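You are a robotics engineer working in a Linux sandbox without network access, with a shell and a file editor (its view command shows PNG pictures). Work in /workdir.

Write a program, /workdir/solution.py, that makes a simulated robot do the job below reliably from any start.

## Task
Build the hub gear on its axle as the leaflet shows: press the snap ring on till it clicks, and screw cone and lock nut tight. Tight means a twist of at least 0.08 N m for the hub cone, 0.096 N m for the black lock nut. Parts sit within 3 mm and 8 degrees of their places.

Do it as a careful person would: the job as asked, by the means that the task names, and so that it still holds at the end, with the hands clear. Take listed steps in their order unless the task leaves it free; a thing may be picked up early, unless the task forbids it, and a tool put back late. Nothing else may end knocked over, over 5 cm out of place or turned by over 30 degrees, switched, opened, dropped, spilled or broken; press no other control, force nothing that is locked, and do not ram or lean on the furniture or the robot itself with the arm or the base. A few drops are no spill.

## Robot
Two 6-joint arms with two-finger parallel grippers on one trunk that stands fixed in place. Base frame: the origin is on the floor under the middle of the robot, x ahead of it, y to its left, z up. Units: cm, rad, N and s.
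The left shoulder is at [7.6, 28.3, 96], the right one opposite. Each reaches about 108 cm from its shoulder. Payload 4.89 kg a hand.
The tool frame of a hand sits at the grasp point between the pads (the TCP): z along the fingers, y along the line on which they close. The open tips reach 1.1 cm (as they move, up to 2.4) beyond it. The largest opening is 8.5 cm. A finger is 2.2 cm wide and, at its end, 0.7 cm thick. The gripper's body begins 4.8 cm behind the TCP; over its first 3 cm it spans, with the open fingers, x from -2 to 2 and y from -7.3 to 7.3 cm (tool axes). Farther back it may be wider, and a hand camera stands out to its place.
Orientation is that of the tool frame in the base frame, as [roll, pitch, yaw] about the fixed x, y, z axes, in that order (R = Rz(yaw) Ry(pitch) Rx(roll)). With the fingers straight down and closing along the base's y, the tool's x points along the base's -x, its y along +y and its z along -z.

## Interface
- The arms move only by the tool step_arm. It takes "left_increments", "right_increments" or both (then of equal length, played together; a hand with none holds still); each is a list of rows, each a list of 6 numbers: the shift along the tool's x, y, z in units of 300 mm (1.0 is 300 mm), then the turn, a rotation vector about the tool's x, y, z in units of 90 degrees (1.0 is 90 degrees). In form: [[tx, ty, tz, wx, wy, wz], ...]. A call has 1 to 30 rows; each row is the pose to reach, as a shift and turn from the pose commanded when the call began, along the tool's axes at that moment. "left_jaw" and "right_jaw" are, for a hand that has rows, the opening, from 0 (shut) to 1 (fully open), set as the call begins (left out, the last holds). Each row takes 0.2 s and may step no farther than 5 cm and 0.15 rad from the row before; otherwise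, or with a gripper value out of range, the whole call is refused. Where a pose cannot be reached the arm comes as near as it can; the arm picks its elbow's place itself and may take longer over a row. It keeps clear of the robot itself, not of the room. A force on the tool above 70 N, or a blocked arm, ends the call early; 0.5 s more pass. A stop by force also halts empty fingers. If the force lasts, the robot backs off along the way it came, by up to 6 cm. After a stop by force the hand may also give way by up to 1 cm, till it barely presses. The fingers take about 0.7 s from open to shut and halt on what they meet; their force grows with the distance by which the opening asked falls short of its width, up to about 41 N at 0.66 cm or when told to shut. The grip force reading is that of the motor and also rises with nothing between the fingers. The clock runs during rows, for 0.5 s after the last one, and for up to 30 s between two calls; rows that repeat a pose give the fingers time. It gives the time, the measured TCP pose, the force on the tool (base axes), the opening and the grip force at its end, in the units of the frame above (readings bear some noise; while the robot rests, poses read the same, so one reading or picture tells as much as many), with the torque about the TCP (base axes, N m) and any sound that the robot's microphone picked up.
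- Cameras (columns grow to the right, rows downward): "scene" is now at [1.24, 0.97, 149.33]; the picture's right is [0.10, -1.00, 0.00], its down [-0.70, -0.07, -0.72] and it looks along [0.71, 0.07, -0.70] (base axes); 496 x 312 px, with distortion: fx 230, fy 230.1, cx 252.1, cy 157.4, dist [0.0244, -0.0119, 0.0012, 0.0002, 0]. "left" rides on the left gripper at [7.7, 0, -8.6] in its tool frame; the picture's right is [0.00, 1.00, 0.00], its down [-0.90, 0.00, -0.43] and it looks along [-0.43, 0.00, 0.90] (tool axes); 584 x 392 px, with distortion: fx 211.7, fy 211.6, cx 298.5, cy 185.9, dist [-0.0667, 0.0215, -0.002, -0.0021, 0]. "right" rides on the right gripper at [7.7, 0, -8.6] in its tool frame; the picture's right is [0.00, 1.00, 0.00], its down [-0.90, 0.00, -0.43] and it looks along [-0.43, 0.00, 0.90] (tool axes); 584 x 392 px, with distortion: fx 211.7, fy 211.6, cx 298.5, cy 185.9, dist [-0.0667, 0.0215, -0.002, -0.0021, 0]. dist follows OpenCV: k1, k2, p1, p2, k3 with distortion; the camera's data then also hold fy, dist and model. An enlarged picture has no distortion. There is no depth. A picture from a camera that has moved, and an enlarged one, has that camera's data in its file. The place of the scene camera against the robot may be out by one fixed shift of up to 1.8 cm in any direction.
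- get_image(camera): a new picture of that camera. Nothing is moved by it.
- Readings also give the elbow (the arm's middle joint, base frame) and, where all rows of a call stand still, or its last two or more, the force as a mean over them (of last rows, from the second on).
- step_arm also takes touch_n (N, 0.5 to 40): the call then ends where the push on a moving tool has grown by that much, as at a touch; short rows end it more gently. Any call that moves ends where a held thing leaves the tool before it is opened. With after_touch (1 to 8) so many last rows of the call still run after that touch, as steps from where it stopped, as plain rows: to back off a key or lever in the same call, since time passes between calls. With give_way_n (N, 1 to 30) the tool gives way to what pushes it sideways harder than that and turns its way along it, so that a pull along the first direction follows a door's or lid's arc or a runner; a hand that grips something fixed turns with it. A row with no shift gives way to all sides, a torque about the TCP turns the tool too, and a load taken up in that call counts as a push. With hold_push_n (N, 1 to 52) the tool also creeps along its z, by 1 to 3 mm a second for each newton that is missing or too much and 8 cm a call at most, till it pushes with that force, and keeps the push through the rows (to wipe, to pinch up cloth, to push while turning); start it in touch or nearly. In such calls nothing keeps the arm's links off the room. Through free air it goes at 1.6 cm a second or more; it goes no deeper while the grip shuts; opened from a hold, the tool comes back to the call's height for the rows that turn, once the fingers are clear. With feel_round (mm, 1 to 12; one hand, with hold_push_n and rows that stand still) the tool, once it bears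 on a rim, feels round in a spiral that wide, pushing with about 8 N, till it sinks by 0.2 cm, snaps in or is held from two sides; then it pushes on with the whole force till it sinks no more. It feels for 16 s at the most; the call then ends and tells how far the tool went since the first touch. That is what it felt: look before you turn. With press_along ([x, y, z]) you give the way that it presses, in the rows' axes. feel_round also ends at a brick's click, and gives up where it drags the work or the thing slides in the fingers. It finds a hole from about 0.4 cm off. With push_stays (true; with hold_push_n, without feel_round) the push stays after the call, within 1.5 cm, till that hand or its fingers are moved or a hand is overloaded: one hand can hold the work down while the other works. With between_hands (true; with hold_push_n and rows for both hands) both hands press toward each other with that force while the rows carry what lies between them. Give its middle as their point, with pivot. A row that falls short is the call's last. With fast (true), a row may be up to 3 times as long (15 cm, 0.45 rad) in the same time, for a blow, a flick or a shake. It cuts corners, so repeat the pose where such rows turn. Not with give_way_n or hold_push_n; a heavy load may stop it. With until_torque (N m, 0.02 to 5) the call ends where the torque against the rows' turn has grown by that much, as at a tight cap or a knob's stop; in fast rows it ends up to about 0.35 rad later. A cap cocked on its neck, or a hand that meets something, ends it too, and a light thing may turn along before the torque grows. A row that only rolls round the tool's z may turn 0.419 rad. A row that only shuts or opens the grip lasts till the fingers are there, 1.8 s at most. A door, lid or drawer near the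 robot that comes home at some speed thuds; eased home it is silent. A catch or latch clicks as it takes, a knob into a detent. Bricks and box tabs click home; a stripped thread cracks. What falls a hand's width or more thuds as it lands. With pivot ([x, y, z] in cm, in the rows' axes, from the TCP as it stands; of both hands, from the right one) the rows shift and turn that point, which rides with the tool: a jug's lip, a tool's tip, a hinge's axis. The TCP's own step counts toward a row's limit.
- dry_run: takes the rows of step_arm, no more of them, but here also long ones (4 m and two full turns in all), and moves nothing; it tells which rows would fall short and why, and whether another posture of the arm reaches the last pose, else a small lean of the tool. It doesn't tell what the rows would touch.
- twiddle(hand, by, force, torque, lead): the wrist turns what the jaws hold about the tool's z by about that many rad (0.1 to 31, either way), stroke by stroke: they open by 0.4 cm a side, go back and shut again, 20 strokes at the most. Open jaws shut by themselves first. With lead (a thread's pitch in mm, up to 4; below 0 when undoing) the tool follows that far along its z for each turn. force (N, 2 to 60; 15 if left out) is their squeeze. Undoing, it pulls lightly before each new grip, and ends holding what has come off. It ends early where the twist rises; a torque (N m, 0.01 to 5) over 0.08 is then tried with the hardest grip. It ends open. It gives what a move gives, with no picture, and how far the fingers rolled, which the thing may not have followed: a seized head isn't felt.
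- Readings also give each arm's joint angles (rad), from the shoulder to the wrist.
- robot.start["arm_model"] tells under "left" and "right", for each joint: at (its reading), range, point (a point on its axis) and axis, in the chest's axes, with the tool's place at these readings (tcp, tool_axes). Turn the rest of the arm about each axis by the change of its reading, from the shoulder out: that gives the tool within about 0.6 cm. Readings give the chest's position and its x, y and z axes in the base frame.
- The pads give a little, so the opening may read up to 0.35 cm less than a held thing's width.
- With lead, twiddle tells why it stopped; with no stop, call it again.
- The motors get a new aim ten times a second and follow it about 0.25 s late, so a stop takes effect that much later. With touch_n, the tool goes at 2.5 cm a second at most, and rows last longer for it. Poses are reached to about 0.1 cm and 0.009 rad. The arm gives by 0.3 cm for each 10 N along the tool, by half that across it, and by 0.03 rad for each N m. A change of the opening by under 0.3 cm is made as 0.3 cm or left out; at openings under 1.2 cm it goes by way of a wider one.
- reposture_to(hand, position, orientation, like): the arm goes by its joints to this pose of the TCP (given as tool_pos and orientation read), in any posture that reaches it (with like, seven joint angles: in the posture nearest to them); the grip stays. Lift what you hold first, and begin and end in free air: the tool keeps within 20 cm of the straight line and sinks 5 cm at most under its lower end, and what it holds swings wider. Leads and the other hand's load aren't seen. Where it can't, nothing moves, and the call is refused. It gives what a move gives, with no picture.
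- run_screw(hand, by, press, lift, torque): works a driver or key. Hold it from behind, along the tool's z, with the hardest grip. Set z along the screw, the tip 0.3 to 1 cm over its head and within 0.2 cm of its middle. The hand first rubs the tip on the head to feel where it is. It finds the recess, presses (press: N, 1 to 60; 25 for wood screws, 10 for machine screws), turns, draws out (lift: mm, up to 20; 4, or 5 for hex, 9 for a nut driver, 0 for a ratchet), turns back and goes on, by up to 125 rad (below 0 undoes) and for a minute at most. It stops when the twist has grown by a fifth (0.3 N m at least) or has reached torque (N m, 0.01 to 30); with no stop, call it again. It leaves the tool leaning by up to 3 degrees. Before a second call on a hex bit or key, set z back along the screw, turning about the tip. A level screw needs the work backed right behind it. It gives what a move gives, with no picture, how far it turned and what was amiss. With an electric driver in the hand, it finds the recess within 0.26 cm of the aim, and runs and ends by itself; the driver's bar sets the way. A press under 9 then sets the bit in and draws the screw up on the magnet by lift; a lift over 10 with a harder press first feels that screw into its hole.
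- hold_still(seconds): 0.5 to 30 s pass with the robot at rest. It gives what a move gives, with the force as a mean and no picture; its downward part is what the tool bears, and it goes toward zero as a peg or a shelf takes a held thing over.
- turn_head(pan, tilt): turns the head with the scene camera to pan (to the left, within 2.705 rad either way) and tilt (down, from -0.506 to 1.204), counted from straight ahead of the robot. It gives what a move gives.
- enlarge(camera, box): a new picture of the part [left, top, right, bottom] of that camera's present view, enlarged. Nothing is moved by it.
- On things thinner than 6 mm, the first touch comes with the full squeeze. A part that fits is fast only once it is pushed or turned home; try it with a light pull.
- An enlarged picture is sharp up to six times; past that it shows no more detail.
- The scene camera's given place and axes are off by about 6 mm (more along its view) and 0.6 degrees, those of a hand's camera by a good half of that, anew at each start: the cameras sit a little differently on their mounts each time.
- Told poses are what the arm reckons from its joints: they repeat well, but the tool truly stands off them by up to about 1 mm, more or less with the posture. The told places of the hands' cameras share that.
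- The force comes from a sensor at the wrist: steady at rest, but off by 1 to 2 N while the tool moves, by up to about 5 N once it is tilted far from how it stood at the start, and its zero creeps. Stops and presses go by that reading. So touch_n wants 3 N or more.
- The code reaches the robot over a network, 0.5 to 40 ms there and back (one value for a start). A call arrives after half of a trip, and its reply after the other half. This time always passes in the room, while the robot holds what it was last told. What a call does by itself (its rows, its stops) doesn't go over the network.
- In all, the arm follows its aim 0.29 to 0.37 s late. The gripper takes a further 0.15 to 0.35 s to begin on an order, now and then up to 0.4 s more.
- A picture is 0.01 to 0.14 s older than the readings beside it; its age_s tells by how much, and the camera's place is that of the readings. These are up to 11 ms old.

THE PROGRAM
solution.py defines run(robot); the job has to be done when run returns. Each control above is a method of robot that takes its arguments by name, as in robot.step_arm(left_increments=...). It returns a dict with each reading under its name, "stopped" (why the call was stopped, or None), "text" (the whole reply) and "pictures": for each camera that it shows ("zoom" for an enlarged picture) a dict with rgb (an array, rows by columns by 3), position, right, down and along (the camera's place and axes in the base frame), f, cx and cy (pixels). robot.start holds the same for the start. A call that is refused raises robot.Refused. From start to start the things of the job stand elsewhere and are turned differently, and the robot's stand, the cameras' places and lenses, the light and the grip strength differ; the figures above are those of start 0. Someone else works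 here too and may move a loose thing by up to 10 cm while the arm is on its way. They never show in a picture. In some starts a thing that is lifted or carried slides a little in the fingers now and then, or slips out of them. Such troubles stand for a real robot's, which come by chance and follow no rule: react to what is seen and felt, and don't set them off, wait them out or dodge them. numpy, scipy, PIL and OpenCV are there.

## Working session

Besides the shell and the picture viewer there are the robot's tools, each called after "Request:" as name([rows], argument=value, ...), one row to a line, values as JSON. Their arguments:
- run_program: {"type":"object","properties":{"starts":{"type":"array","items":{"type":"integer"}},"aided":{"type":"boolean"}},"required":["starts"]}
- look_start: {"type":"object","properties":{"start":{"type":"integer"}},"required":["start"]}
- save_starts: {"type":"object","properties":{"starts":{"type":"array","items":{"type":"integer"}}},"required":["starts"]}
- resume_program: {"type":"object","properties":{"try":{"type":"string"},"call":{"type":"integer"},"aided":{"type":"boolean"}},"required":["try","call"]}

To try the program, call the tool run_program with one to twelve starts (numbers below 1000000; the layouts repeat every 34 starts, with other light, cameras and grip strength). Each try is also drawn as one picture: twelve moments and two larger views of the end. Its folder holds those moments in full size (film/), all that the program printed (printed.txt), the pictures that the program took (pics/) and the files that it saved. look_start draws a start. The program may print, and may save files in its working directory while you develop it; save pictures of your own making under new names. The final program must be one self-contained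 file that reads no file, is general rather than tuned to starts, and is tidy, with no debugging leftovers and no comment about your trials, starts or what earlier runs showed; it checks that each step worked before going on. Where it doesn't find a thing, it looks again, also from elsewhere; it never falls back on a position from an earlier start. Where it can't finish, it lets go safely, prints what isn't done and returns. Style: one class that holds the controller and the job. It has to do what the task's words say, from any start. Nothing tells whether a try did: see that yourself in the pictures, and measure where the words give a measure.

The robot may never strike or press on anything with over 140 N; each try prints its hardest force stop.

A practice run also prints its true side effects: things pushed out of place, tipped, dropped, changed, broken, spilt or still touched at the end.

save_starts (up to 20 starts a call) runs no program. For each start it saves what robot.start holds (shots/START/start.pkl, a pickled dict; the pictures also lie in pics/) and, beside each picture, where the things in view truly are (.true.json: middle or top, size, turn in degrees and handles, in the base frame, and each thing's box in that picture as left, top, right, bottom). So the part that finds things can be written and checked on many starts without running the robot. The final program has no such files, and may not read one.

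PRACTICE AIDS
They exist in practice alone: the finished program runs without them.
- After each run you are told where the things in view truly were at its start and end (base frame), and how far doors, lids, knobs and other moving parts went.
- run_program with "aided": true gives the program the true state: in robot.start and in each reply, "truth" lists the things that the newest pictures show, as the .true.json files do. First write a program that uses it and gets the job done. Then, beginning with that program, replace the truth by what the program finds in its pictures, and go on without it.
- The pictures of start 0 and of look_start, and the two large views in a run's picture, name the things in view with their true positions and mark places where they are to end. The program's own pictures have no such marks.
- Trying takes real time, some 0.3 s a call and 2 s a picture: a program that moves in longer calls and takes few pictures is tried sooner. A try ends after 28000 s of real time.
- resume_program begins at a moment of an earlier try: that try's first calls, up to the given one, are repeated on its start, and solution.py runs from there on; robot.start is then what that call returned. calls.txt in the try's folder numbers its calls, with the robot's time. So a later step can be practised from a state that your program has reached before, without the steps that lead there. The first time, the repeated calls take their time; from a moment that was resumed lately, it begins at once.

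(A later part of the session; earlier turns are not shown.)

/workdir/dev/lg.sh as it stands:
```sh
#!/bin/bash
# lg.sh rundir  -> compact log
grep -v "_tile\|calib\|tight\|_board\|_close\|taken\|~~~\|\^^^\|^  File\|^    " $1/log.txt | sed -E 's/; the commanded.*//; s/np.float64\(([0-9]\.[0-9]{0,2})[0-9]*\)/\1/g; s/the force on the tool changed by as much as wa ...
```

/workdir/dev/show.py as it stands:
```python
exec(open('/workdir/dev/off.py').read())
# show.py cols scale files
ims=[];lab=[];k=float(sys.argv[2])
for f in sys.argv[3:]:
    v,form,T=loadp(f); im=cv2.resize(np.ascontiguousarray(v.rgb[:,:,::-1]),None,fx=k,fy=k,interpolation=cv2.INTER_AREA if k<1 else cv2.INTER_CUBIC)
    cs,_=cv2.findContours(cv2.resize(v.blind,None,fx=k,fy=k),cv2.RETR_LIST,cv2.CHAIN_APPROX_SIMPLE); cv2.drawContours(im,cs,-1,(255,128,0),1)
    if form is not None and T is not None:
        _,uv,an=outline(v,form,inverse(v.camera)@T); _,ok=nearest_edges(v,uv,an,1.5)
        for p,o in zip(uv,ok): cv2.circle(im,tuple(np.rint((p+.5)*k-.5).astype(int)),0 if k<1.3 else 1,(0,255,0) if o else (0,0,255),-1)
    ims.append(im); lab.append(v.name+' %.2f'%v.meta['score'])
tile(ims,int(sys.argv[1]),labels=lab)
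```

Request:
run_program(starts=[72,104,105,107,109,110,111,113,115,117,119,121], aided=true)

```text
start 72: the program ran to its end; ended at 1436 s after 589 calls; force stops 0; side effects: none; picture: runs/026_start72/film.png
truly, at the start (base frame, cm): planet carrier middle [79.9, 50.1, 75.4], turned 77.0 degrees; sun gear middle [75.3, 39.9, 76.1], turned -79.0 degrees; planet gear middle [62.8, 28.4, 76.1], turned -79.0 degrees; planet gear middle [61.9, 33.3, 76.1], turned -79.0 degrees; planet gear middle [60.9, 38.2, 76.1], turned -79.0 degrees; planet gear middle [60.0, 43.1, 76.1], turned -79.0 degrees; carrier plate middle [68.7, 31.5, 76.4], turned -79.0 degrees; gear ring middle [67.8, 53.7, 76.2], turned -70.0 degrees; clutch middle [68.0, 38.8, 76.2], turned -79.0 degrees; clutch spring middle [56.6, 45.7, 75.9], turned 52.0 degrees; spring collar middle [61.7, 48.8, 76.2], turned -79.0 degrees; ball ring middle [75.8, 32.9, 75.9], turned 177.0 degrees; ball cage middle [81.3, 4.1, 76.3], turned -79.0 degrees; driver middle [86.2, -2.6, 76.3], turned -18.0 degrees; hub sprocket middle [69.6, 9.6, 76.1], turned -79.0 degrees; lock washer middle [67.3, -2.3, 76.2], turned -79.0 degrees
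truly, at the end (base frame, cm): planet carrier middle [74.3, 22.3, 80.8], turned -80.0 degrees; sun gear middle [74.3, 22.3, 81.0], turned -103.0 degrees; planet gear middle [75.6, 21.4, 81.0], turned -125.0 degrees; planet gear middle [75.2, 23.6, 81.0], turned 167.0 degrees; planet gear middle [73.0, 23.2, 81.0], turned -125.0 degrees; planet gear middle [73.4, 21.0, 81.0], turned -36.0 degrees; carrier plate middle [74.3, 22.3, 81.9], turned -80.0 degrees; gear ring middle [74.3, 22.2, 81.6], turned -117.0 degrees; clutch middle [74.3, 22.3, 82.8], turned -80.0 degrees; clutch spring middle [74.3, 22.3, 84.0], turned 24.0 degrees; spring collar middle [74.3, 22.3, 84.9], turned -94.0 degrees; ball ring middle [74.3, 22.2, 83.0], turned 162.0 degrees; ball cage middle [74.3, 22.3, 83.5], turned -58.0 degrees; driver middle [74.3, 22.4, 84.4], turned 11.0 degrees; hub sprocket middle [74.3, 22.4, 84.5], turned -57.0 degrees; lock washer middle [74.3, 22.3, 86.6], turned -65.0 degrees
The hub is built.

start 104: the program ran to its end; ended at 2120 s after 856 calls; force stops 0; side effects: none; picture: runs/026_start104/film.png
truly, at the start (base frame, cm): planet carrier middle [84.5, 21.7, 76.6], turned -81.0 degrees; sun gear middle [84.2, 28.0, 76.1], turned -81.0 degrees; planet gear middle [71.4, 16.8, 76.1], turned -81.0 degrees; planet gear middle [70.6, 21.7, 76.1], turned -81.0 degrees; planet gear middle [69.8, 26.7, 76.1], turned -81.0 degrees; planet gear middle [69.0, 31.6, 76.1], turned -81.0 degrees; carrier plate middle [77.4, 19.8, 76.4], turned -81.0 degrees; gear ring middle [85.3, 40.0, 76.3], turned -38.0 degrees; clutch middle [76.8, 27.1, 76.2], turned -81.0 degrees; clutch spring middle [78.7, 31.1, 75.9], turned -143.0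 degrees; spring collar middle [70.8, 37.3, 76.2], turned -81.0 degrees; ball ring middle [87.6, 0.7, 75.9], turned -81.0 degrees; ball cage middle [89.3, -8.0, 76.3], turned -81.0 degrees; driver middle [96.3, -14.4, 75.7], turned -107.0 degrees; hub sprocket middle [77.7, -2.1, 76.1], turned -81.0 degrees; lock washer middle [75.2, -14.0, 76.2], turned -81.0 degrees
truly, at the end (base frame, cm): planet carrier middle [82.7, 10.4, 80.8], turned -82.0 degrees; planet gear middle [83.7, 11.7, 81.0], turned -37.0 degrees; planet gear middle [81.5, 11.4, 81.0], turned -104.0 degrees; planet gear middle [81.8, 9.2, 81.0], turned -36.0 degrees; planet gear middle [84.0, 9.5, 81.0], turned -127.0 degrees; carrier plate middle [82.8, 10.4, 81.9], turned -82.0 degrees; gear ring middle [82.8, 10.4, 81.6], turned -52.0 degrees; clutch middle [82.7, 10.4, 82.8], turned -83.0 degrees; clutch spring middle [82.7, 10.4, 84.0], turned -158.0 degrees; spring collar middle [82.8, 10.4, 84.9], turned -96.0 degrees; ball ring middle [82.8, 10.4, 83.0], turned -66.0 degrees; ball cage middle [82.8, 10.4, 83.5], turned -137.0 degrees; driver middle [82.8, 10.4, 84.4], turned -46.0 degrees; hub sprocket middle [82.8, 10.4, 84.5], turned -78.0 degrees; lock washer middle [82.8, 10.4, 86.6], turned -62.0 degrees; snap ring middle [82.8, 10.4, 85.2], turned -77.0 degrees
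planet carrier: it slipped out of the fingers
ball cage: the ball cage does not sit right
ball cage: the ball cage is not to be found
ball cage: the ball cage is not to be found
The hub is built.

start 105: the program ran to its end; ended at 1552 s after 620 calls; force stops 0; side effects: none; picture: runs/026_start105/film.png
truly, at the start (base frame, cm): planet carrier middle [96.1, 36.2, 75.4], turned 172.0 degrees; sun gear middle [89.4, 26.6, 76.1], turned -85.0 degrees; planet gear middle [75.9, 16.4, 76.1], turned -85.0 degrees; planet gear middle [75.4, 21.4, 76.1], turned -85.0 degrees; planet gear middle [75.0, 26.4, 76.1], turned -85.0 degrees; planet gear middle [74.5, 31.3, 76.1], turned -85.0 degrees; carrier plate middle [82.1, 18.9, 76.4], turned -85.0 degrees; gear ring middle [83.8, 40.1, 76.3], turned -21.0 degrees; clutch middle [82.0, 26.3, 76.2], turned -85.0 degrees; clutch spring middle [75.1, 11.1, 75.9], turned -52.0 degrees; spring collar middle [76.8, 36.8, 76.2], turned -85.0 degrees; ball ring middle [90.8, -0.9, 75.9], turned -85.0 degrees; ball cage middle [91.9, -9.6, 76.3], turned -85.0 degrees; driver middle [100.9, -20.8, 75.2], turned -25.0 degrees; hub sprocket middle [80.8, -3.0, 76.1], turned -85.0 degrees; lock washer middle [77.4, -14.6, 76.2], turned -85.0 degrees
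truly, at the end (base frame, cm): planet carrier middle [86.8, 9.2, 80.8], turned -88.0 degrees; sun gear middle [86.8, 9.2, 81.0], turned -111.0 degrees; planet gear middle [85.7, 8.1, 81.0], turned -43.0 degrees; planet gear middle [88.0, 8.1, 81.0], turned -111.0 degrees; planet gear middle [87.9, 10.4, 81.0], turned 159.0 degrees; planet gear middle [85.6, 10.3, 81.0], turned -133.0 degrees; gear ring middle [86.9, 9.2, 81.6], turned -21.0 degrees; clutch middle [86.8, 9.2, 82.8], turned -88.0 degrees; clutch spring middle [86.7, 9.2, 84.0], turned -46.0 degrees; spring collar middle [86.7, 9.2, 84.9], turned -100.0 degrees; ball ring middle [86.9, 9.2, 83.0], turned -68.0 degrees; ball cage middle [86.8, 9.2, 83.5], turned -168.0 degrees; driver middle [86.8, 9.2, 84.4], turned 79.0 degrees; hub sprocket middle [86.8, 9.1, 84.5], turned -62.0 degrees; lock washer middle [86.7, 9.2, 86.6], turned -71.0 degrees; snap ring middle [86.8, 9.2, 85.2], turned -85.0 degrees
The hub is built.

start 107: the program ran to its end; ended at 1544 s after 613 calls; force stops 0; side effects: none; picture: runs/026_start107/film.png
truly, at the start (base frame, cm): planet carrier middle [82.3, 28.9, 76.6], turned -84.0 degrees; sun gear middle [82.3, 35.2, 76.1], turned -84.0 degrees; planet gear middle [69.0, 24.7, 76.1], turned -84.0 degrees; planet gear middle [68.4, 29.7, 76.1], turned -84.0 degrees; planet gear middle [67.9, 34.7, 76.1], turned -84.0 degrees; planet gear middle [67.4, 39.6, 76.1], turned -84.0 degrees; carrier plate middle [75.1, 27.4, 76.4], turned -84.0 degrees; gear ring middle [87.1, 44.8, 75.8], turned -68.0 degrees; clutch middle [74.9, 34.7, 76.2], turned -84.0 degrees; clutch spring middle [76.1, 46.8, 75.9], turned 111.0 degrees; spring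 collar middle [69.5, 45.2, 76.2], turned -84.0 degrees; ball ring middle [66.7, 18.0, 75.9], turned 24.0 degrees; ball cage middle [85.5, -1.0, 76.3], turned -84.0 degrees; driver middle [86.1, -9.3, 76.3], turned -84.0 degrees; hub sprocket middle [74.3, 5.5, 76.1], turned -84.0 degrees; lock washer middle [71.1, -6.2, 76.2], turned -84.0 degrees
truly, at the end (base frame, cm): planet carrier middle [80.0, 17.8, 80.8], turned -85.0 degrees; sun gear middle [80.0, 17.8, 81.0], turned -107.0 degrees; planet gear middle [78.8, 18.8, 81.0], turned -107.0 degrees; planet gear middle [79.0, 16.6, 81.0], turned -17.0 degrees; planet gear middle [81.2, 16.8, 81.0], turned -130.0 degrees; carrier plate middle [80.0, 17.7, 81.9], turned -85.0 degrees; gear ring middle [80.0, 17.8, 81.6], turned -157.0 degrees; clutch middle [80.0, 17.8, 82.8], turned -84.0 degrees; clutch spring middle [80.0, 17.8, 84.0], turned 87.0 degrees; spring collar middle [80.0, 17.8, 84.9], turned -99.0 degrees; ball ring middle [80.0, 17.8, 83.0], turned 26.0 degrees; ball cage middle [80.0, 17.7, 83.5], turned -62.0 degrees; driver middle [80.0, 17.7, 84.4], turned -68.0 degrees; hub sprocket middle [80.0, 17.8, 84.5], turned -61.0 degrees; lock washer middle [79.9, 17.8, 86.6], turned -69.0 degrees; snap ring middle [80.0, 17.7, 85.2], turned -84.0 degrees
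The hub is built.

start 109: the program ran to its end; ended at 1604 s after 633 calls; force stops 0; side effects: none; picture: runs/026_start109/film.png
truly, at the start (base frame, cm): planet carrier middle [101.7, 2.5, 75.4], turned -170.0 degrees; sun gear middle [92.5, -5.6, 76.1], turned -103.0 degrees; planet gear middle [76.4, -11.0, 76.1], turned -103.0 degrees; planet gear middle [77.5, -6.1, 76.1], turned -103.0 degrees; planet gear middle [78.7, -1.2, 76.1], turned -103.0 degrees; planet gear middle [79.9, 3.6, 76.1], turned -103.0 degrees; carrier plate middle [83.1, -10.5, 76.4], turned -103.0 degrees; gear ring middle [89.8, 7.6, 76.3], turned 29.0 degrees; clutch middle [85.3, -3.5, 76.2], turned -103.0 degrees; clutch spring middle [74.5, 0.1, 74.7], turned -171.0 degrees; spring collar middle [83.7, 8.2, 76.2], turned -103.0 degrees; ball ring middle [85.1, -32.1, 75.9], turned -103.0 degrees; ball cage middle [83.3, -40.7, 76.3], turned -103.0 degrees; driver middle [81.1, -48.8, 76.3], turned -103.0 degrees; hub sprocket middle [74.9, -30.9, 76.1], turned -103.0 degrees; lock washer middle [68.0, -40.8, 76.2], turned -103.0 degrees
truly, at the end (base frame, cm): planet carrier middle [84.4, -21.2, 80.8], turned 168.0 degrees; sun gear middle [84.4, -21.2, 81.0], turned -126.0 degrees; planet gear middle [83.6, -19.9, 81.0], turned -171.0 degrees; planet gear middle [83.1, -22.1, 81.0], turned -81.0 degrees; planet gear middle [85.3, -22.5, 81.0], turned -12.0 degrees; gear ring middle [84.5, -21.3, 81.6], turned 178.0 degrees; clutch middle [84.4, -21.2, 82.8], turned -103.0 degrees; clutch spring middle [84.5, -21.2, 84.0], turned -164.0 degrees; ball ring middle [84.5, -21.2, 83.0], turned -100.0 degrees; ball cage middle [84.5, -21.2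, 83.5], turned -83.0 degrees; driver middle [84.5, -21.2, 84.4], turned -91.0 degrees; hub sprocket middle [84.5, -21.2, 84.5], turned -81.0 degrees; lock washer middle [84.4, -21.3, 86.6], turned -89.0 degrees; snap ring middle [84.5, -21.2, 85.2], turned -103.0 degrees; hub cone middle [84.4, -21.2, 85.8], turned 142.0 degrees; black lock nut middle [84.4, -21.2, 87.1], turned -93.0 degrees
gear ring: it slipped out of the fingers
The hub is built.

start 110: the program ran to its end; ended at 1610 s after 640 calls; force stops 0; side effects: none; picture: runs/026_start110/film.png
truly, at the start (base frame, cm): planet carrier middle [87.8, -6.0, 76.6], turned -98.0 degrees; sun gear middle [89.3, 0.1, 76.1], turned -98.0 degrees; planet gear middle [73.8, -6.8, 76.1], turned -98.0 degrees; planet gear middle [74.5, -1.8, 76.1], turned -98.0 degrees; planet gear middle [75.2, 3.1, 76.1], turned -98.0 degrees; planet gear middle [75.9, 8.1, 76.1], turned -98.0 degrees; carrier plate middle [80.4, -5.7, 76.4], turned -98.0 degrees; gear ring middle [95.2, 8.8, 76.0], turned -107.0 degrees; clutch middle [82.0, 1.5, 76.2], turned -98.0 degrees; clutch spring middle [87.7, 6.2, 75.9], turned -104.0 degrees; spring collar middle [79.3, 13.0, 76.2], turned -98.0 degrees; ball ring middle [70.5, -15.7, 75.9], turned 76.0 degrees; ball cage middle [83.5, -35.7, 76.3], turned -98.0 degrees; driver middle [89.1, -48.1, 75.2], turned 30.0 degrees; hub sprocket middle [74.2, -26.7, 76.1], turned -98.0 degrees; lock washer middle [68.3, -37.3, 76.2], turned -98.0 degrees
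truly, at the end (base frame, cm): planet carrier middle [82.8, -16.2, 80.8], turned -94.0 degrees; sun gear middle [82.8, -16.2, 81.0], turned -101.0 degrees; planet gear middle [84.0, -15.2, 81.0], turned -94.0 degrees; planet gear middle [81.8, -15.0, 81.0], turned -161.0 degrees; planet gear middle [81.6, -17.3, 81.0], turned -72.0 degrees; planet gear middle [83.9, -17.4, 81.0], turned -4.0 degrees; carrier plate middle [82.8, -16.2, 81.9], turned -94.0 degrees; gear ring middle [82.9, -16.2, 81.6], turned -137.0 degrees; clutch middle [82.8, -16.2, 82.8], turned -94.0 degrees; clutch spring middle [82.8, -16.2, 84.0], turned -43.0 degrees; ball ring middle [82.9, -16.1, 83.0], turned 76.0 degrees; ball cage middle [82.9, -16.2, 83.5], turned -78.0 degrees; driver middle [82.9, -16.2, 84.4], turned 45.0 degrees; hub sprocket middle [82.9, -16.2, 84.5], turned 172.0 degrees; lock washer middle [82.8, -16.2, 86.6], turned -83.0 degrees; snap ring middle [82.9, -16.2, 85.2], turned -98.0 degrees
hub sprocket: it slipped out of the fingers
The hub is built.

start 111: the program ran to its end; ended at 1514 s after 596 calls; force stops 0; side effects: none; picture: runs/026_start111/film.png
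truly, at the start (base frame, cm): planet carrier middle [91.7, 23.5, 76.6], turned -87.0 degrees; sun gear middle [92.1, 29.8, 76.1], turned -87.0 degrees; planet gear middle [78.2, 20.1, 76.1], turned -87.0 degrees; planet gear middle [77.9, 25.1, 76.1], turned -87.0 degrees; planet gear middle [77.7, 30.1, 76.1], turned -87.0 degrees; planet gear middle [77.4, 35.1, 76.1], turned -87.0 degrees; carrier plate middle [84.5, 22.4, 76.4], turned -87.0 degrees; gear ring middle [96.5, 39.1, 75.9], turned 112.0 degrees; clutch middle [84.7, 29.7, 76.2], turned -87.0 degrees; clutch spring middle [81.8, 44.7, 74.7], turned -86.0 degrees; spring collar middle [79.8, 40.5, 76.2], turned -87.0 degrees; ball ring middle [77.7, 10.3, 75.9], turned 11.0 degrees; ball cage middle [93.2, -6.5, 76.3], turned -87.0 degrees; driver middle [100.6, -16.7, 75.2], turned -100.0 degrees; hub sprocket middle [82.4, 0.6, 76.1], turned -87.0 degrees; lock washer middle [78.5, -10.9, 76.2], turned -87.0 degrees
truly, at the end (base frame, cm): planet carrier middle [88.8, 12.5, 80.8], turned -89.0 degrees; sun gear middle [88.8, 12.5, 81.0], turned -121.0 degrees; planet gear middle [89.9, 13.6, 81.0], turned -43.0 degrees; planet gear middle [87.7, 13.7, 81.0], turned -112.0 degrees; planet gear middle [87.7, 11.4, 81.0], turned -24.0 degrees; planet gear middle [90.0, 11.4, 81.0], turned -134.0 degrees; carrier plate middle [88.8, 12.5, 81.9], turned -89.0 degrees; gear ring middle [88.8, 12.5, 81.6], turned 21.0 degrees; clutch middle [88.8, 12.5, 82.8], turned -88.0 degrees; clutch spring middle [88.8, 12.5, 84.0], turned 172.0 degrees; spring collar middle [88.8, 12.5, 84.9], turned -103.0 degrees; ball ring middle [88.9, 12.5, 83.0], turned 11.0 degrees; ball cage middle [88.9, 12.5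, 83.5], turned -129.0 degrees; driver middle [88.9, 12.5, 84.4], turned -25.0 degrees; hub sprocket middle [88.9, 12.5, 84.5], turned -64.0 degrees; lock washer middle [88.9, 12.5, 86.6], turned -73.0 degrees
The hub is built.

start 113: the program ran to its end; ended at 1440 s after 584 calls; force stops 0; side effects: none; picture: runs/026_start113/film.png
truly, at the start (base frame, cm): planet carrier middle [81.1, 3.1, 76.6], turned -95.0 degrees; sun gear middle [82.3, 9.3, 76.1], turned -95.0 degrees; planet gear middle [67.2, 1.6, 76.1], turned -95.0 degrees; planet gear middle [67.6, 6.6, 76.1], turned -95.0 degrees; planet gear middle [68.1, 11.6, 76.1], turned -95.0 degrees; planet gear middle [68.5, 16.5, 76.1], turned -95.0 degrees; carrier plate middle [73.7, 3.0, 76.4], turned -95.0 degrees; gear ring middle [81.8, 18.4, 76.3], turned -95.0 degrees; clutch middle [75.0, 10.2, 76.2], turned -95.0 degrees; clutch spring middle [74.9, 25.4, 74.7], turned 24.0 degrees; spring collar middle [71.7, 21.6, 76.2], turned -95.0 degrees; ball ring middle [66.4, -10.0, 75.9], turned 171.0 degrees; ball cage middle [78.4, -26.8, 76.3], turned -95.0 degrees; driver middle [80.4, -37.5, 76.3], turned -83.0 degrees; hub sprocket middle [68.6, -18.3, 76.1], turned -95.0 degrees; lock washer middle [63.2, -29.2, 76.2], turned -95.0 degrees
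truly, at the end (base frame, cm): planet carrier middle [76.6, -7.4, 80.8], turned -97.0 degrees; sun gear middle [76.6, -7.4, 81.0], turned -116.0 degrees; planet gear middle [77.9, -6.5, 81.0], turned -52.0 degrees; planet gear middle [75.7, -6.2, 81.0], turned -119.0 degrees; planet gear middle [75.4, -8.4, 81.0], turned -29.0 degrees; planet gear middle [77.6, -8.6, 81.0], turned -141.0 degrees; gear ring middle [76.6, -7.4, 81.6], turned -110.0 degrees; clutch middle [76.6, -7.4, 82.8], turned -95.0 degrees; clutch spring middle [76.6, -7.4, 84.0], turned 163.0 degrees; spring collar middle [76.6, -7.4, 84.9], turned -110.0 degrees; ball ring middle [76.6, -7.4, 83.0], turned 171.0 degrees; ball cage middle [76.7, -7.3, 83.5], turned -75.0 degrees; driver middle [76.6, -7.3, 84.4], turned -68.0 degrees; hub sprocket middle [76.6, -7.3, 84.5], turned -73.0 degrees; lock washer middle [76.6, -7.4, 86.6], turned -80.0 degrees; snap ring middle [76.6, -7.3, 85.2], turned -95.0 degrees
The hub is built.

start 115: the program ran to its end; ended at 1255 s after 569 calls; force stops 0; side effects: none; picture: runs/026_start115/film.png
truly, at the start (base frame, cm): planet carrier middle [72.1, 16.0, 76.6], turned 72.0 degrees; sun gear middle [84.4, 35.3, 76.1], turned -84.0 degrees; planet gear middle [71.0, 24.8, 76.1], turned -84.0 degrees; planet gear middle [70.5, 29.8, 76.1], turned -84.0 degrees; planet gear middle [69.9, 34.8, 76.1], turned -84.0 degrees; planet gear middle [69.4, 39.7, 76.1], turned -84.0 degrees; carrier plate middle [77.1, 27.5, 76.4], turned -84.0 degrees; gear ring middle [89.5, 48.7, 75.1], turned -126.0 degrees; clutch middle [77.0, 34.8, 76.2], turned -84.0 degrees; clutch spring middle [73.0, 32.6, 75.9], turned -82.0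 degrees; spring collar middle [71.6, 45.3, 76.2], turned -84.0 degrees; ball ring middle [86.2, 7.8, 75.9], turned -84.0 degrees; ball cage middle [87.4, -0.9, 76.3], turned -84.0 degrees; driver middle [85.0, -11.1, 76.3], turned 84.0 degrees; hub sprocket middle [76.2, 5.6, 76.1], turned -84.0 degrees; lock washer middle [73.0, -6.1, 76.2], turned -84.0 degrees
truly, at the end (base frame, cm): planet carrier middle [82.0, 17.8, 80.8], turned 95.0 degrees; sun gear middle [82.0, 17.8, 81.0], turned -107.0 degrees; planet gear middle [80.7, 18.9, 81.0], turned -130.0 degrees; planet gear middle [81.0, 16.6, 81.0], turned -17.0 degrees; planet gear middle [83.2, 16.8, 81.0], turned -107.0 degrees; planet gear middle [83.0, 19.0, 81.0], turned 140.0 degrees; carrier plate middle [81.9, 17.8, 81.9], turned -84.0 degrees; gear ring middle [82.0, 17.8, 81.6], turned -142.0 degrees; clutch middle [81.9, 17.8, 82.8], turned -84.0 degrees; clutch spring middle [82.0, 17.8, 84.0], turned -88.0 degrees; spring collar middle [82.0, 17.8, 84.9], turned -101.0 degrees; ball ring middle [82.1, 17.8, 83.0], turned -84.0 degrees; ball cage middle [82.1, 17.8, 83.5], turned -62.0 degrees; driver middle [82.1, 17.8, 84.4], turned 97.0 degrees; hub sprocket middle [82.1, 17.8, 84.5], turned -62.0 degrees; lock washer middle [73.0, -6.1, 76.2], turned -84.0 degrees
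hub cone: the hub cone is not where it was
hub cone: the hub cone lies out of reach
hub cone: the hub cone lies out of reach
hub cone: the hub cone lies out of reach
hub cone: the hub cone lies out of reach
hub cone: the hub cone lies out of reach
hub cone: the hub cone lies out of reach
hub cone: the hub cone lies out of reach
hub cone: the hub cone lies out of reach
hub cone: the hub cone lies out of reach
Stopped: the hub cone could not be fitted. Not done: hub cone, lock washer, lock nut.

start 117: the program ran to its end; ended at 1488 s after 587 calls; force stops 0; side effects: none; picture: runs/026_start117/film.png
truly, at the start (base frame, cm): planet carrier middle [84.4, 18.0, 76.6], turned -91.0 degrees; sun gear middle [85.2, 24.3, 76.1], turned -91.0 degrees; planet gear middle [70.7, 15.6, 76.1], turned -91.0 degrees; planet gear middle [70.8, 20.6, 76.1], turned -91.0 degrees; planet gear middle [70.9, 25.6, 76.1], turned -91.0 degrees; planet gear middle [71.0, 30.6, 76.1], turned -91.0 degrees; carrier plate middle [77.1, 17.4, 76.4], turned -91.0 degrees; gear ring middle [84.0, 33.3, 76.3], turned -91.0 degrees; clutch middle [77.8, 24.7, 76.2], turned -91.0 degrees; clutch spring middle [90.1, 31.1, 74.7], turned -167.0 degrees; spring collar middle [73.8, 35.8, 76.2], turned -91.0 degrees; ball ring middle [69.5, 5.2, 75.9], turned -75.0 degrees; ball cage middle [83.8, -12.0, 76.3], turned -91.0 degrees; driver middle [88.7, -20.5, 76.0], turned -109.0 degrees; hub sprocket middle [73.5, -4.2, 76.1], turned -91.0 degrees; lock washer middle [68.8, -15.4, 76.2], turned -91.0 degrees
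truly, at the end (base frame, cm): planet carrier middle [80.7, 7.3, 80.8], turned -93.0 degrees; sun gear middle [80.7, 7.3, 81.0], turned -127.0 degrees; planet gear middle [81.9, 8.3, 81.0], turned -48.0 degrees; planet gear middle [79.6, 8.4, 81.0], turned -116.0 degrees; planet gear middle [79.5, 6.2, 81.0], turned -26.0 degrees; planet gear middle [81.8, 6.1, 81.0], turned -138.0 degrees; carrier plate middle [80.7, 7.2, 81.9], turned -93.0 degrees; gear ring middle [80.8, 7.2, 81.6], turned -106.0 degrees; clutch middle [80.7, 7.3, 82.8], turned -92.0 degrees; clutch spring middle [80.7, 7.3, 84.0], turned -175.0 degrees; spring collar middle [80.7, 7.3, 84.9], turned -114.0 degrees; ball ring middle [80.8, 7.2, 83.0], turned -75.0 degrees; ball cage middle [80.8, 7.2, 83.5], turned -69.0 degrees; driver middle [80.8, 7.2, 84.4], turned -41.0 degrees; hub sprocket middle [80.8, 7.2, 84.5], turned -68.0 degrees; lock washer middle [80.6, 7.3, 86.6], turned -77.0 degrees
The hub is built.

start 119: the program ran to its end; ended at 1489 s after 626 calls; force stops 0; side effects: none; picture: runs/026_start119/film.png
truly, at the start (base frame, cm): planet carrier middle [78.0, 28.9, 76.7], turned -129.0 degrees; sun gear middle [84.6, 19.8, 76.1], turned -86.0 degrees; planet gear middle [70.8, 9.9, 76.1], turned -86.0 degrees; planet gear middle [70.5, 14.9, 76.1], turned -86.0 degrees; planet gear middle [70.2, 19.9, 76.1], turned -86.0 degrees; planet gear middle [69.8, 24.9, 76.1], turned -86.0 degrees; carrier plate middle [77.0, 12.3, 76.4], turned -86.0 degrees; gear ring middle [88.1, 30.3, 76.1], turned -155.0 degrees; clutch middle [77.2, 19.7, 76.2], turned -86.0 degrees; clutch spring middle [68.1, 29.4, 75.9], turned 156.0 degrees; spring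 collar middle [72.2, 30.4, 76.2], turned -86.0 degrees; ball ring middle [95.2, -24.9, 74.7], turned -155.0 degrees; ball cage middle [86.1, -16.5, 76.3], turned -86.0 degrees; driver middle [82.1, -27.0, 76.3], turned 78.0 degrees; hub sprocket middle [75.2, -9.5, 76.1], turned -86.0 degrees; lock washer middle [71.5, -21.1, 76.2], turned -86.0 degrees
truly, at the end (base frame, cm): planet carrier middle [81.5, 2.5, 80.8], turned -177.0 degrees; sun gear middle [81.5, 2.5, 81.0], turned -110.0 degrees; planet gear middle [82.5, 3.7, 81.0], turned -42.0 degrees; planet gear middle [80.3, 3.6, 81.0], turned -110.0 degrees; planet gear middle [80.4, 1.3, 81.0], turned -73.0 degrees; planet gear middle [82.6, 1.4, 81.0], turned -133.0 degrees; carrier plate middle [81.4, 2.5, 81.9], turned -88.0 degrees; gear ring middle [81.5, 2.5, 81.6], turned -161.0 degrees; clutch middle [81.4, 2.5, 82.8], turned -88.0 degrees; clutch spring middle [81.4, 2.5, 84.0], turned 142.0 degrees; spring collar middle [81.4, 2.5, 84.9], turned -102.0 degrees; ball ring middle [81.5, 2.5, 83.0], turned -140.0 degrees; ball cage middle [81.5, 2.5, 83.5], turned -66.0 degrees; driver middle [81.5, 2.5, 84.4], turned 93.0 degrees; hub sprocket middle [81.5, 2.5, 84.5], turned -64.0 degrees; lock washer middle [81.4, 2.5, 86.6], turned -72.0 degrees
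ball ring: it slipped out of the fingers
The hub is built.

start 121: the program ran to its end; ended at 1467 s after 590 calls; force stops 0; side effects: none; picture: runs/026_start121/film.png
truly, at the start (base frame, cm): planet carrier middle [87.6, 39.4, 75.4], turned 136.0 degrees; sun gear middle [81.0, 26.9, 76.1], turned -85.0 degrees; planet gear middle [67.3, 16.7, 76.1], turned -85.0 degrees; planet gear middle [66.9, 21.7, 76.1], turned -85.0 degrees; planet gear middle [66.5, 26.7, 76.1], turned -85.0 degrees; planet gear middle [66.1, 31.7, 76.1], turned -85.0 degrees; carrier plate middle [73.6, 19.2, 76.4], turned -85.0 degrees; gear ring middle [78.9, 35.7, 76.3], turned -85.0 degrees; clutch middle [73.6, 26.6, 76.2], turned -85.0 degrees; clutch spring middle [67.5, 9.2, 75.9], turned -173.0 degrees; spring collar middle [68.4, 37.2, 76.2], turned -85.0 degrees; ball ring middle [82.2, -0.6, 75.9], turned -85.0 degrees; ball cage middle [83.2, -9.4, 76.3], turned -85.0 degrees; driver middle [90.9, -16.2, 75.2], turned 146.0 degrees; hub sprocket middle [72.1, -2.6, 76.1], turned -85.0 degrees; lock washer middle [68.6, -14.3, 76.2], turned -85.0 degrees
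truly, at the end (base frame, cm): planet carrier middle [78.1, 9.5, 80.8], turned 96.0 degrees; sun gear middle [78.1, 9.5, 81.0], turned -106.0 degrees; planet gear middle [76.9, 10.5, 81.0], turned -106.0 degrees; planet gear middle [77.2, 8.3, 81.0], turned -17.0 degrees; planet gear middle [79.4, 8.5, 81.0], turned -128.0 degrees; carrier plate middle [78.1, 9.5, 81.9], turned -84.0 degrees; gear ring middle [78.2, 9.5, 81.6], turned -100.0 degrees; clutch middle [78.1, 9.5, 82.8], turned -84.0 degrees; clutch spring middle [78.1, 9.5, 84.0], turned -174.0 degrees; spring collar middle [78.1, 9.5, 84.9], turned -100.0 degrees; ball ring middle [78.2, 9.5, 83.0], turned -70.0 degrees; ball cage middle [78.2, 9.5, 83.5], turned -64.0 degrees; driver middle [78.2, 9.6, 84.4], turned 145.0 degrees; hub sprocket middle [78.2, 9.6, 84.5], turned -63.0 degrees; lock washer middle [78.1, 9.5, 86.6], turned -86.0 degrees; snap ring middle [78.2, 9.6, 85.2], turned -86.0 degrees
The hub is built.
```

```bash
cd /workdir; dev/lg.sh runs/026_start115 | uniq -f2 | awk '/STATE hub cone/{f=1} f' | grep -v _stand | cut -c1-150 | head -12; echo; dev/lg.sh runs/026_start104 | uniq -f2 | grep "after_ball_cage" | cut -c1-170; grep -h after_ball_cage runs/02[456]*/log.txt | awk '{print $5}' | sort -n | uniq | tr '\n' ' '; python3 dev/show.py 3 0.6 $(ls runs/026_start115/*find_hub_cone* | tail -3) $(ls runs/026_start104/*after_ball_cage* | head -2) $(ls runs/026_start104/*after_ball_cage* | tail -1)
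```

```text
416 STATE hub cone
424 144_find_hub_cone 0.67 [12.13 -30.53 -1.13] 0.0
424 PLAN hub cone right lean 23 cost 2.8 gap 0.81 drop 0.0 spare 2.4
426 147_pre_hub_cone 0.0 [0. 0. 0.]
426 TROUBLE the hub cone is not where it was 
434 148_find_hub_cone 0.0 [12.75 -31.88 -1.2 ] 0.0
442 candidates [(0.8, [17.9, -34.1]), (0.78, [17.9, -34.1]), (0.27, [10.6, -13.7])]
448 151_find_hub_cone 0.51 [17.88 -34.05 -1.11] 0.0
448 TROUBLE the hub cone lies out of reach 
463 156_find_hub_cone 0.52 [17.92 -34.07 -1.15] 0.0
463 TROUBLE the hub cone lies out of reach 
478 161_find_hub_cone 0.53 [17.92 -34.06 -1.14] 0.0

360 126_after_ball_cage 0.36 [-0.06 -0.07 -0.02] [0. 0. -0.59] TRUE [-0.07 -0.02] z [8. 8.5] yaw -56 tilt 0
366 128_after_ball_cage 0.32 [-0.02 0.04 -0.03] [0. 0. 0.76] TRUE [-0.07 -0.02] z [8. 8.5] yaw -56 tilt 0
487 159_after_ball_cage 0.37 [0.01 -0.02 -0.02] [0. 0. 0.18] TRUE [-0.07 -0.02] z [8. 8.5] yaw -56 tilt 0
602 187_after_ball_cage 0.56 [-0.03 -0.09 -0.04] [0. 0. 1.00] TRUE [-0.07 -0.02] z [8. 8.5] yaw -56 tilt 0
0.325 0.366 0.378 0.381 0.416 0.423 0.449 0.45 0.458 0.465 0.519 0.542 0.545 0.552 0.569 0.58 0.588 0.597 0.598 0.599 0.604 0.61 0.612 0.618 0.631 0.632 0.638 0.64 0.642 0.643 0.644 0.65 0.656 0.664 
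```

View /workdir/pics/m.png

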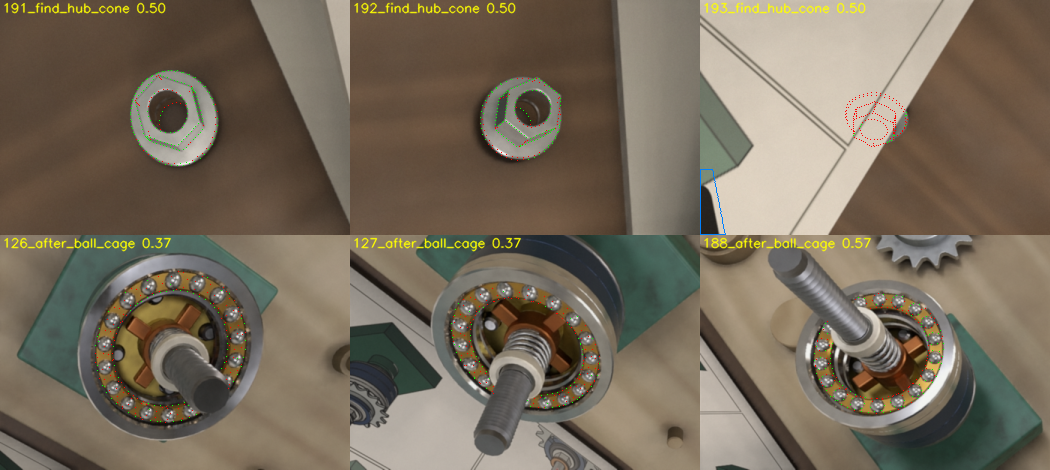

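```bash
cd /workdir && wc -l src/*.py && ls dev runs
```

```text
    88 src/a_geom.py
   123 src/b_shapes.py
   148 src/c_kit.py
   214 src/d_vision.py
   291 src/e_hand.py
   221 src/f_motion.py
   271 src/g_sight.py
   549 src/h_job.py
  1905 total
dev:
ba.py
base.py
build.sh
cal.py
cases.py
drop.py
dry.py
ed.py
exp1.py
exp10.py
exp11.py
exp12.py
exp2.py
exp3.py
exp4.py
exp5.py
exp6.py
exp7.py
exp8.py
exp9.py
fake.py
final.py
finds.py
findtest.py
g11.py
g18.py
h_job_old.py
held.py
hooks.py
lay.py
lg.sh
main.py
mc.py
mont.py
off.py
plans.py
prof.py
rep.py
search.py
show.py
slips.py
stat.py
stock.py
stock2.py
t.py
tr.py
tune.py

runs:
003_start0
004_start18
005_start11
006_start11
007_start11
008_start11
009_start11
010_start11
011_start11
012_start11
013_start0
013_start1
013_start2
013_start3
013_start4
013_start5
013_start6
013_start7
013_start8
013_start9
014_start1
015_start10
015_start12
015_start13
015_start14
015_start15
015_start16
015_start17
015_start18
015_start19
015_start5
016_start11
016_start14
016_start18
016_start6
016_start8
017_start0
017_start1
017_start10
017_start12
017_start14
017_start15
017_start16
017_start17
017_start18
017_start2
017_start6
017_start8
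018_start0
018_start10
018_start12
018_start14
018_start16
018_start17
018_start19
018_start2
018_start6
018_start8
019_start14
019_start3
019_start4
019_start5
020_start14
020_start4
020_start7
021_start1
021_start11
021_start13
021_start14
021_start15
021_start18
021_start3
021_start4
021_start5
021_start6
021_start7
021_start9
022_start10
022_start12
022_start4
022_start6
022_start7
023_start34
023_start36
023_start40
023_start42
023_start44
023_start45
023_start46
023_start48
023_start50
023_start51
023_start52
023_start53
024_start1
024_start11
024_start13
024_start14
024_start15
024_start17
024_start3
024_start4
024_start5
024_start6
024_start7
024_start9
025_start68
025_start69
025_start70
025_start72
025_start74
025_start76
025_start78
025_start80
025_start82
025_start84
025_start86
025_start87
026_start104
026_start105
026_start107
026_start109
026_start110
026_start111
026_start113
026_start115
026_start117
026_start119
026_start121
026_start72
```

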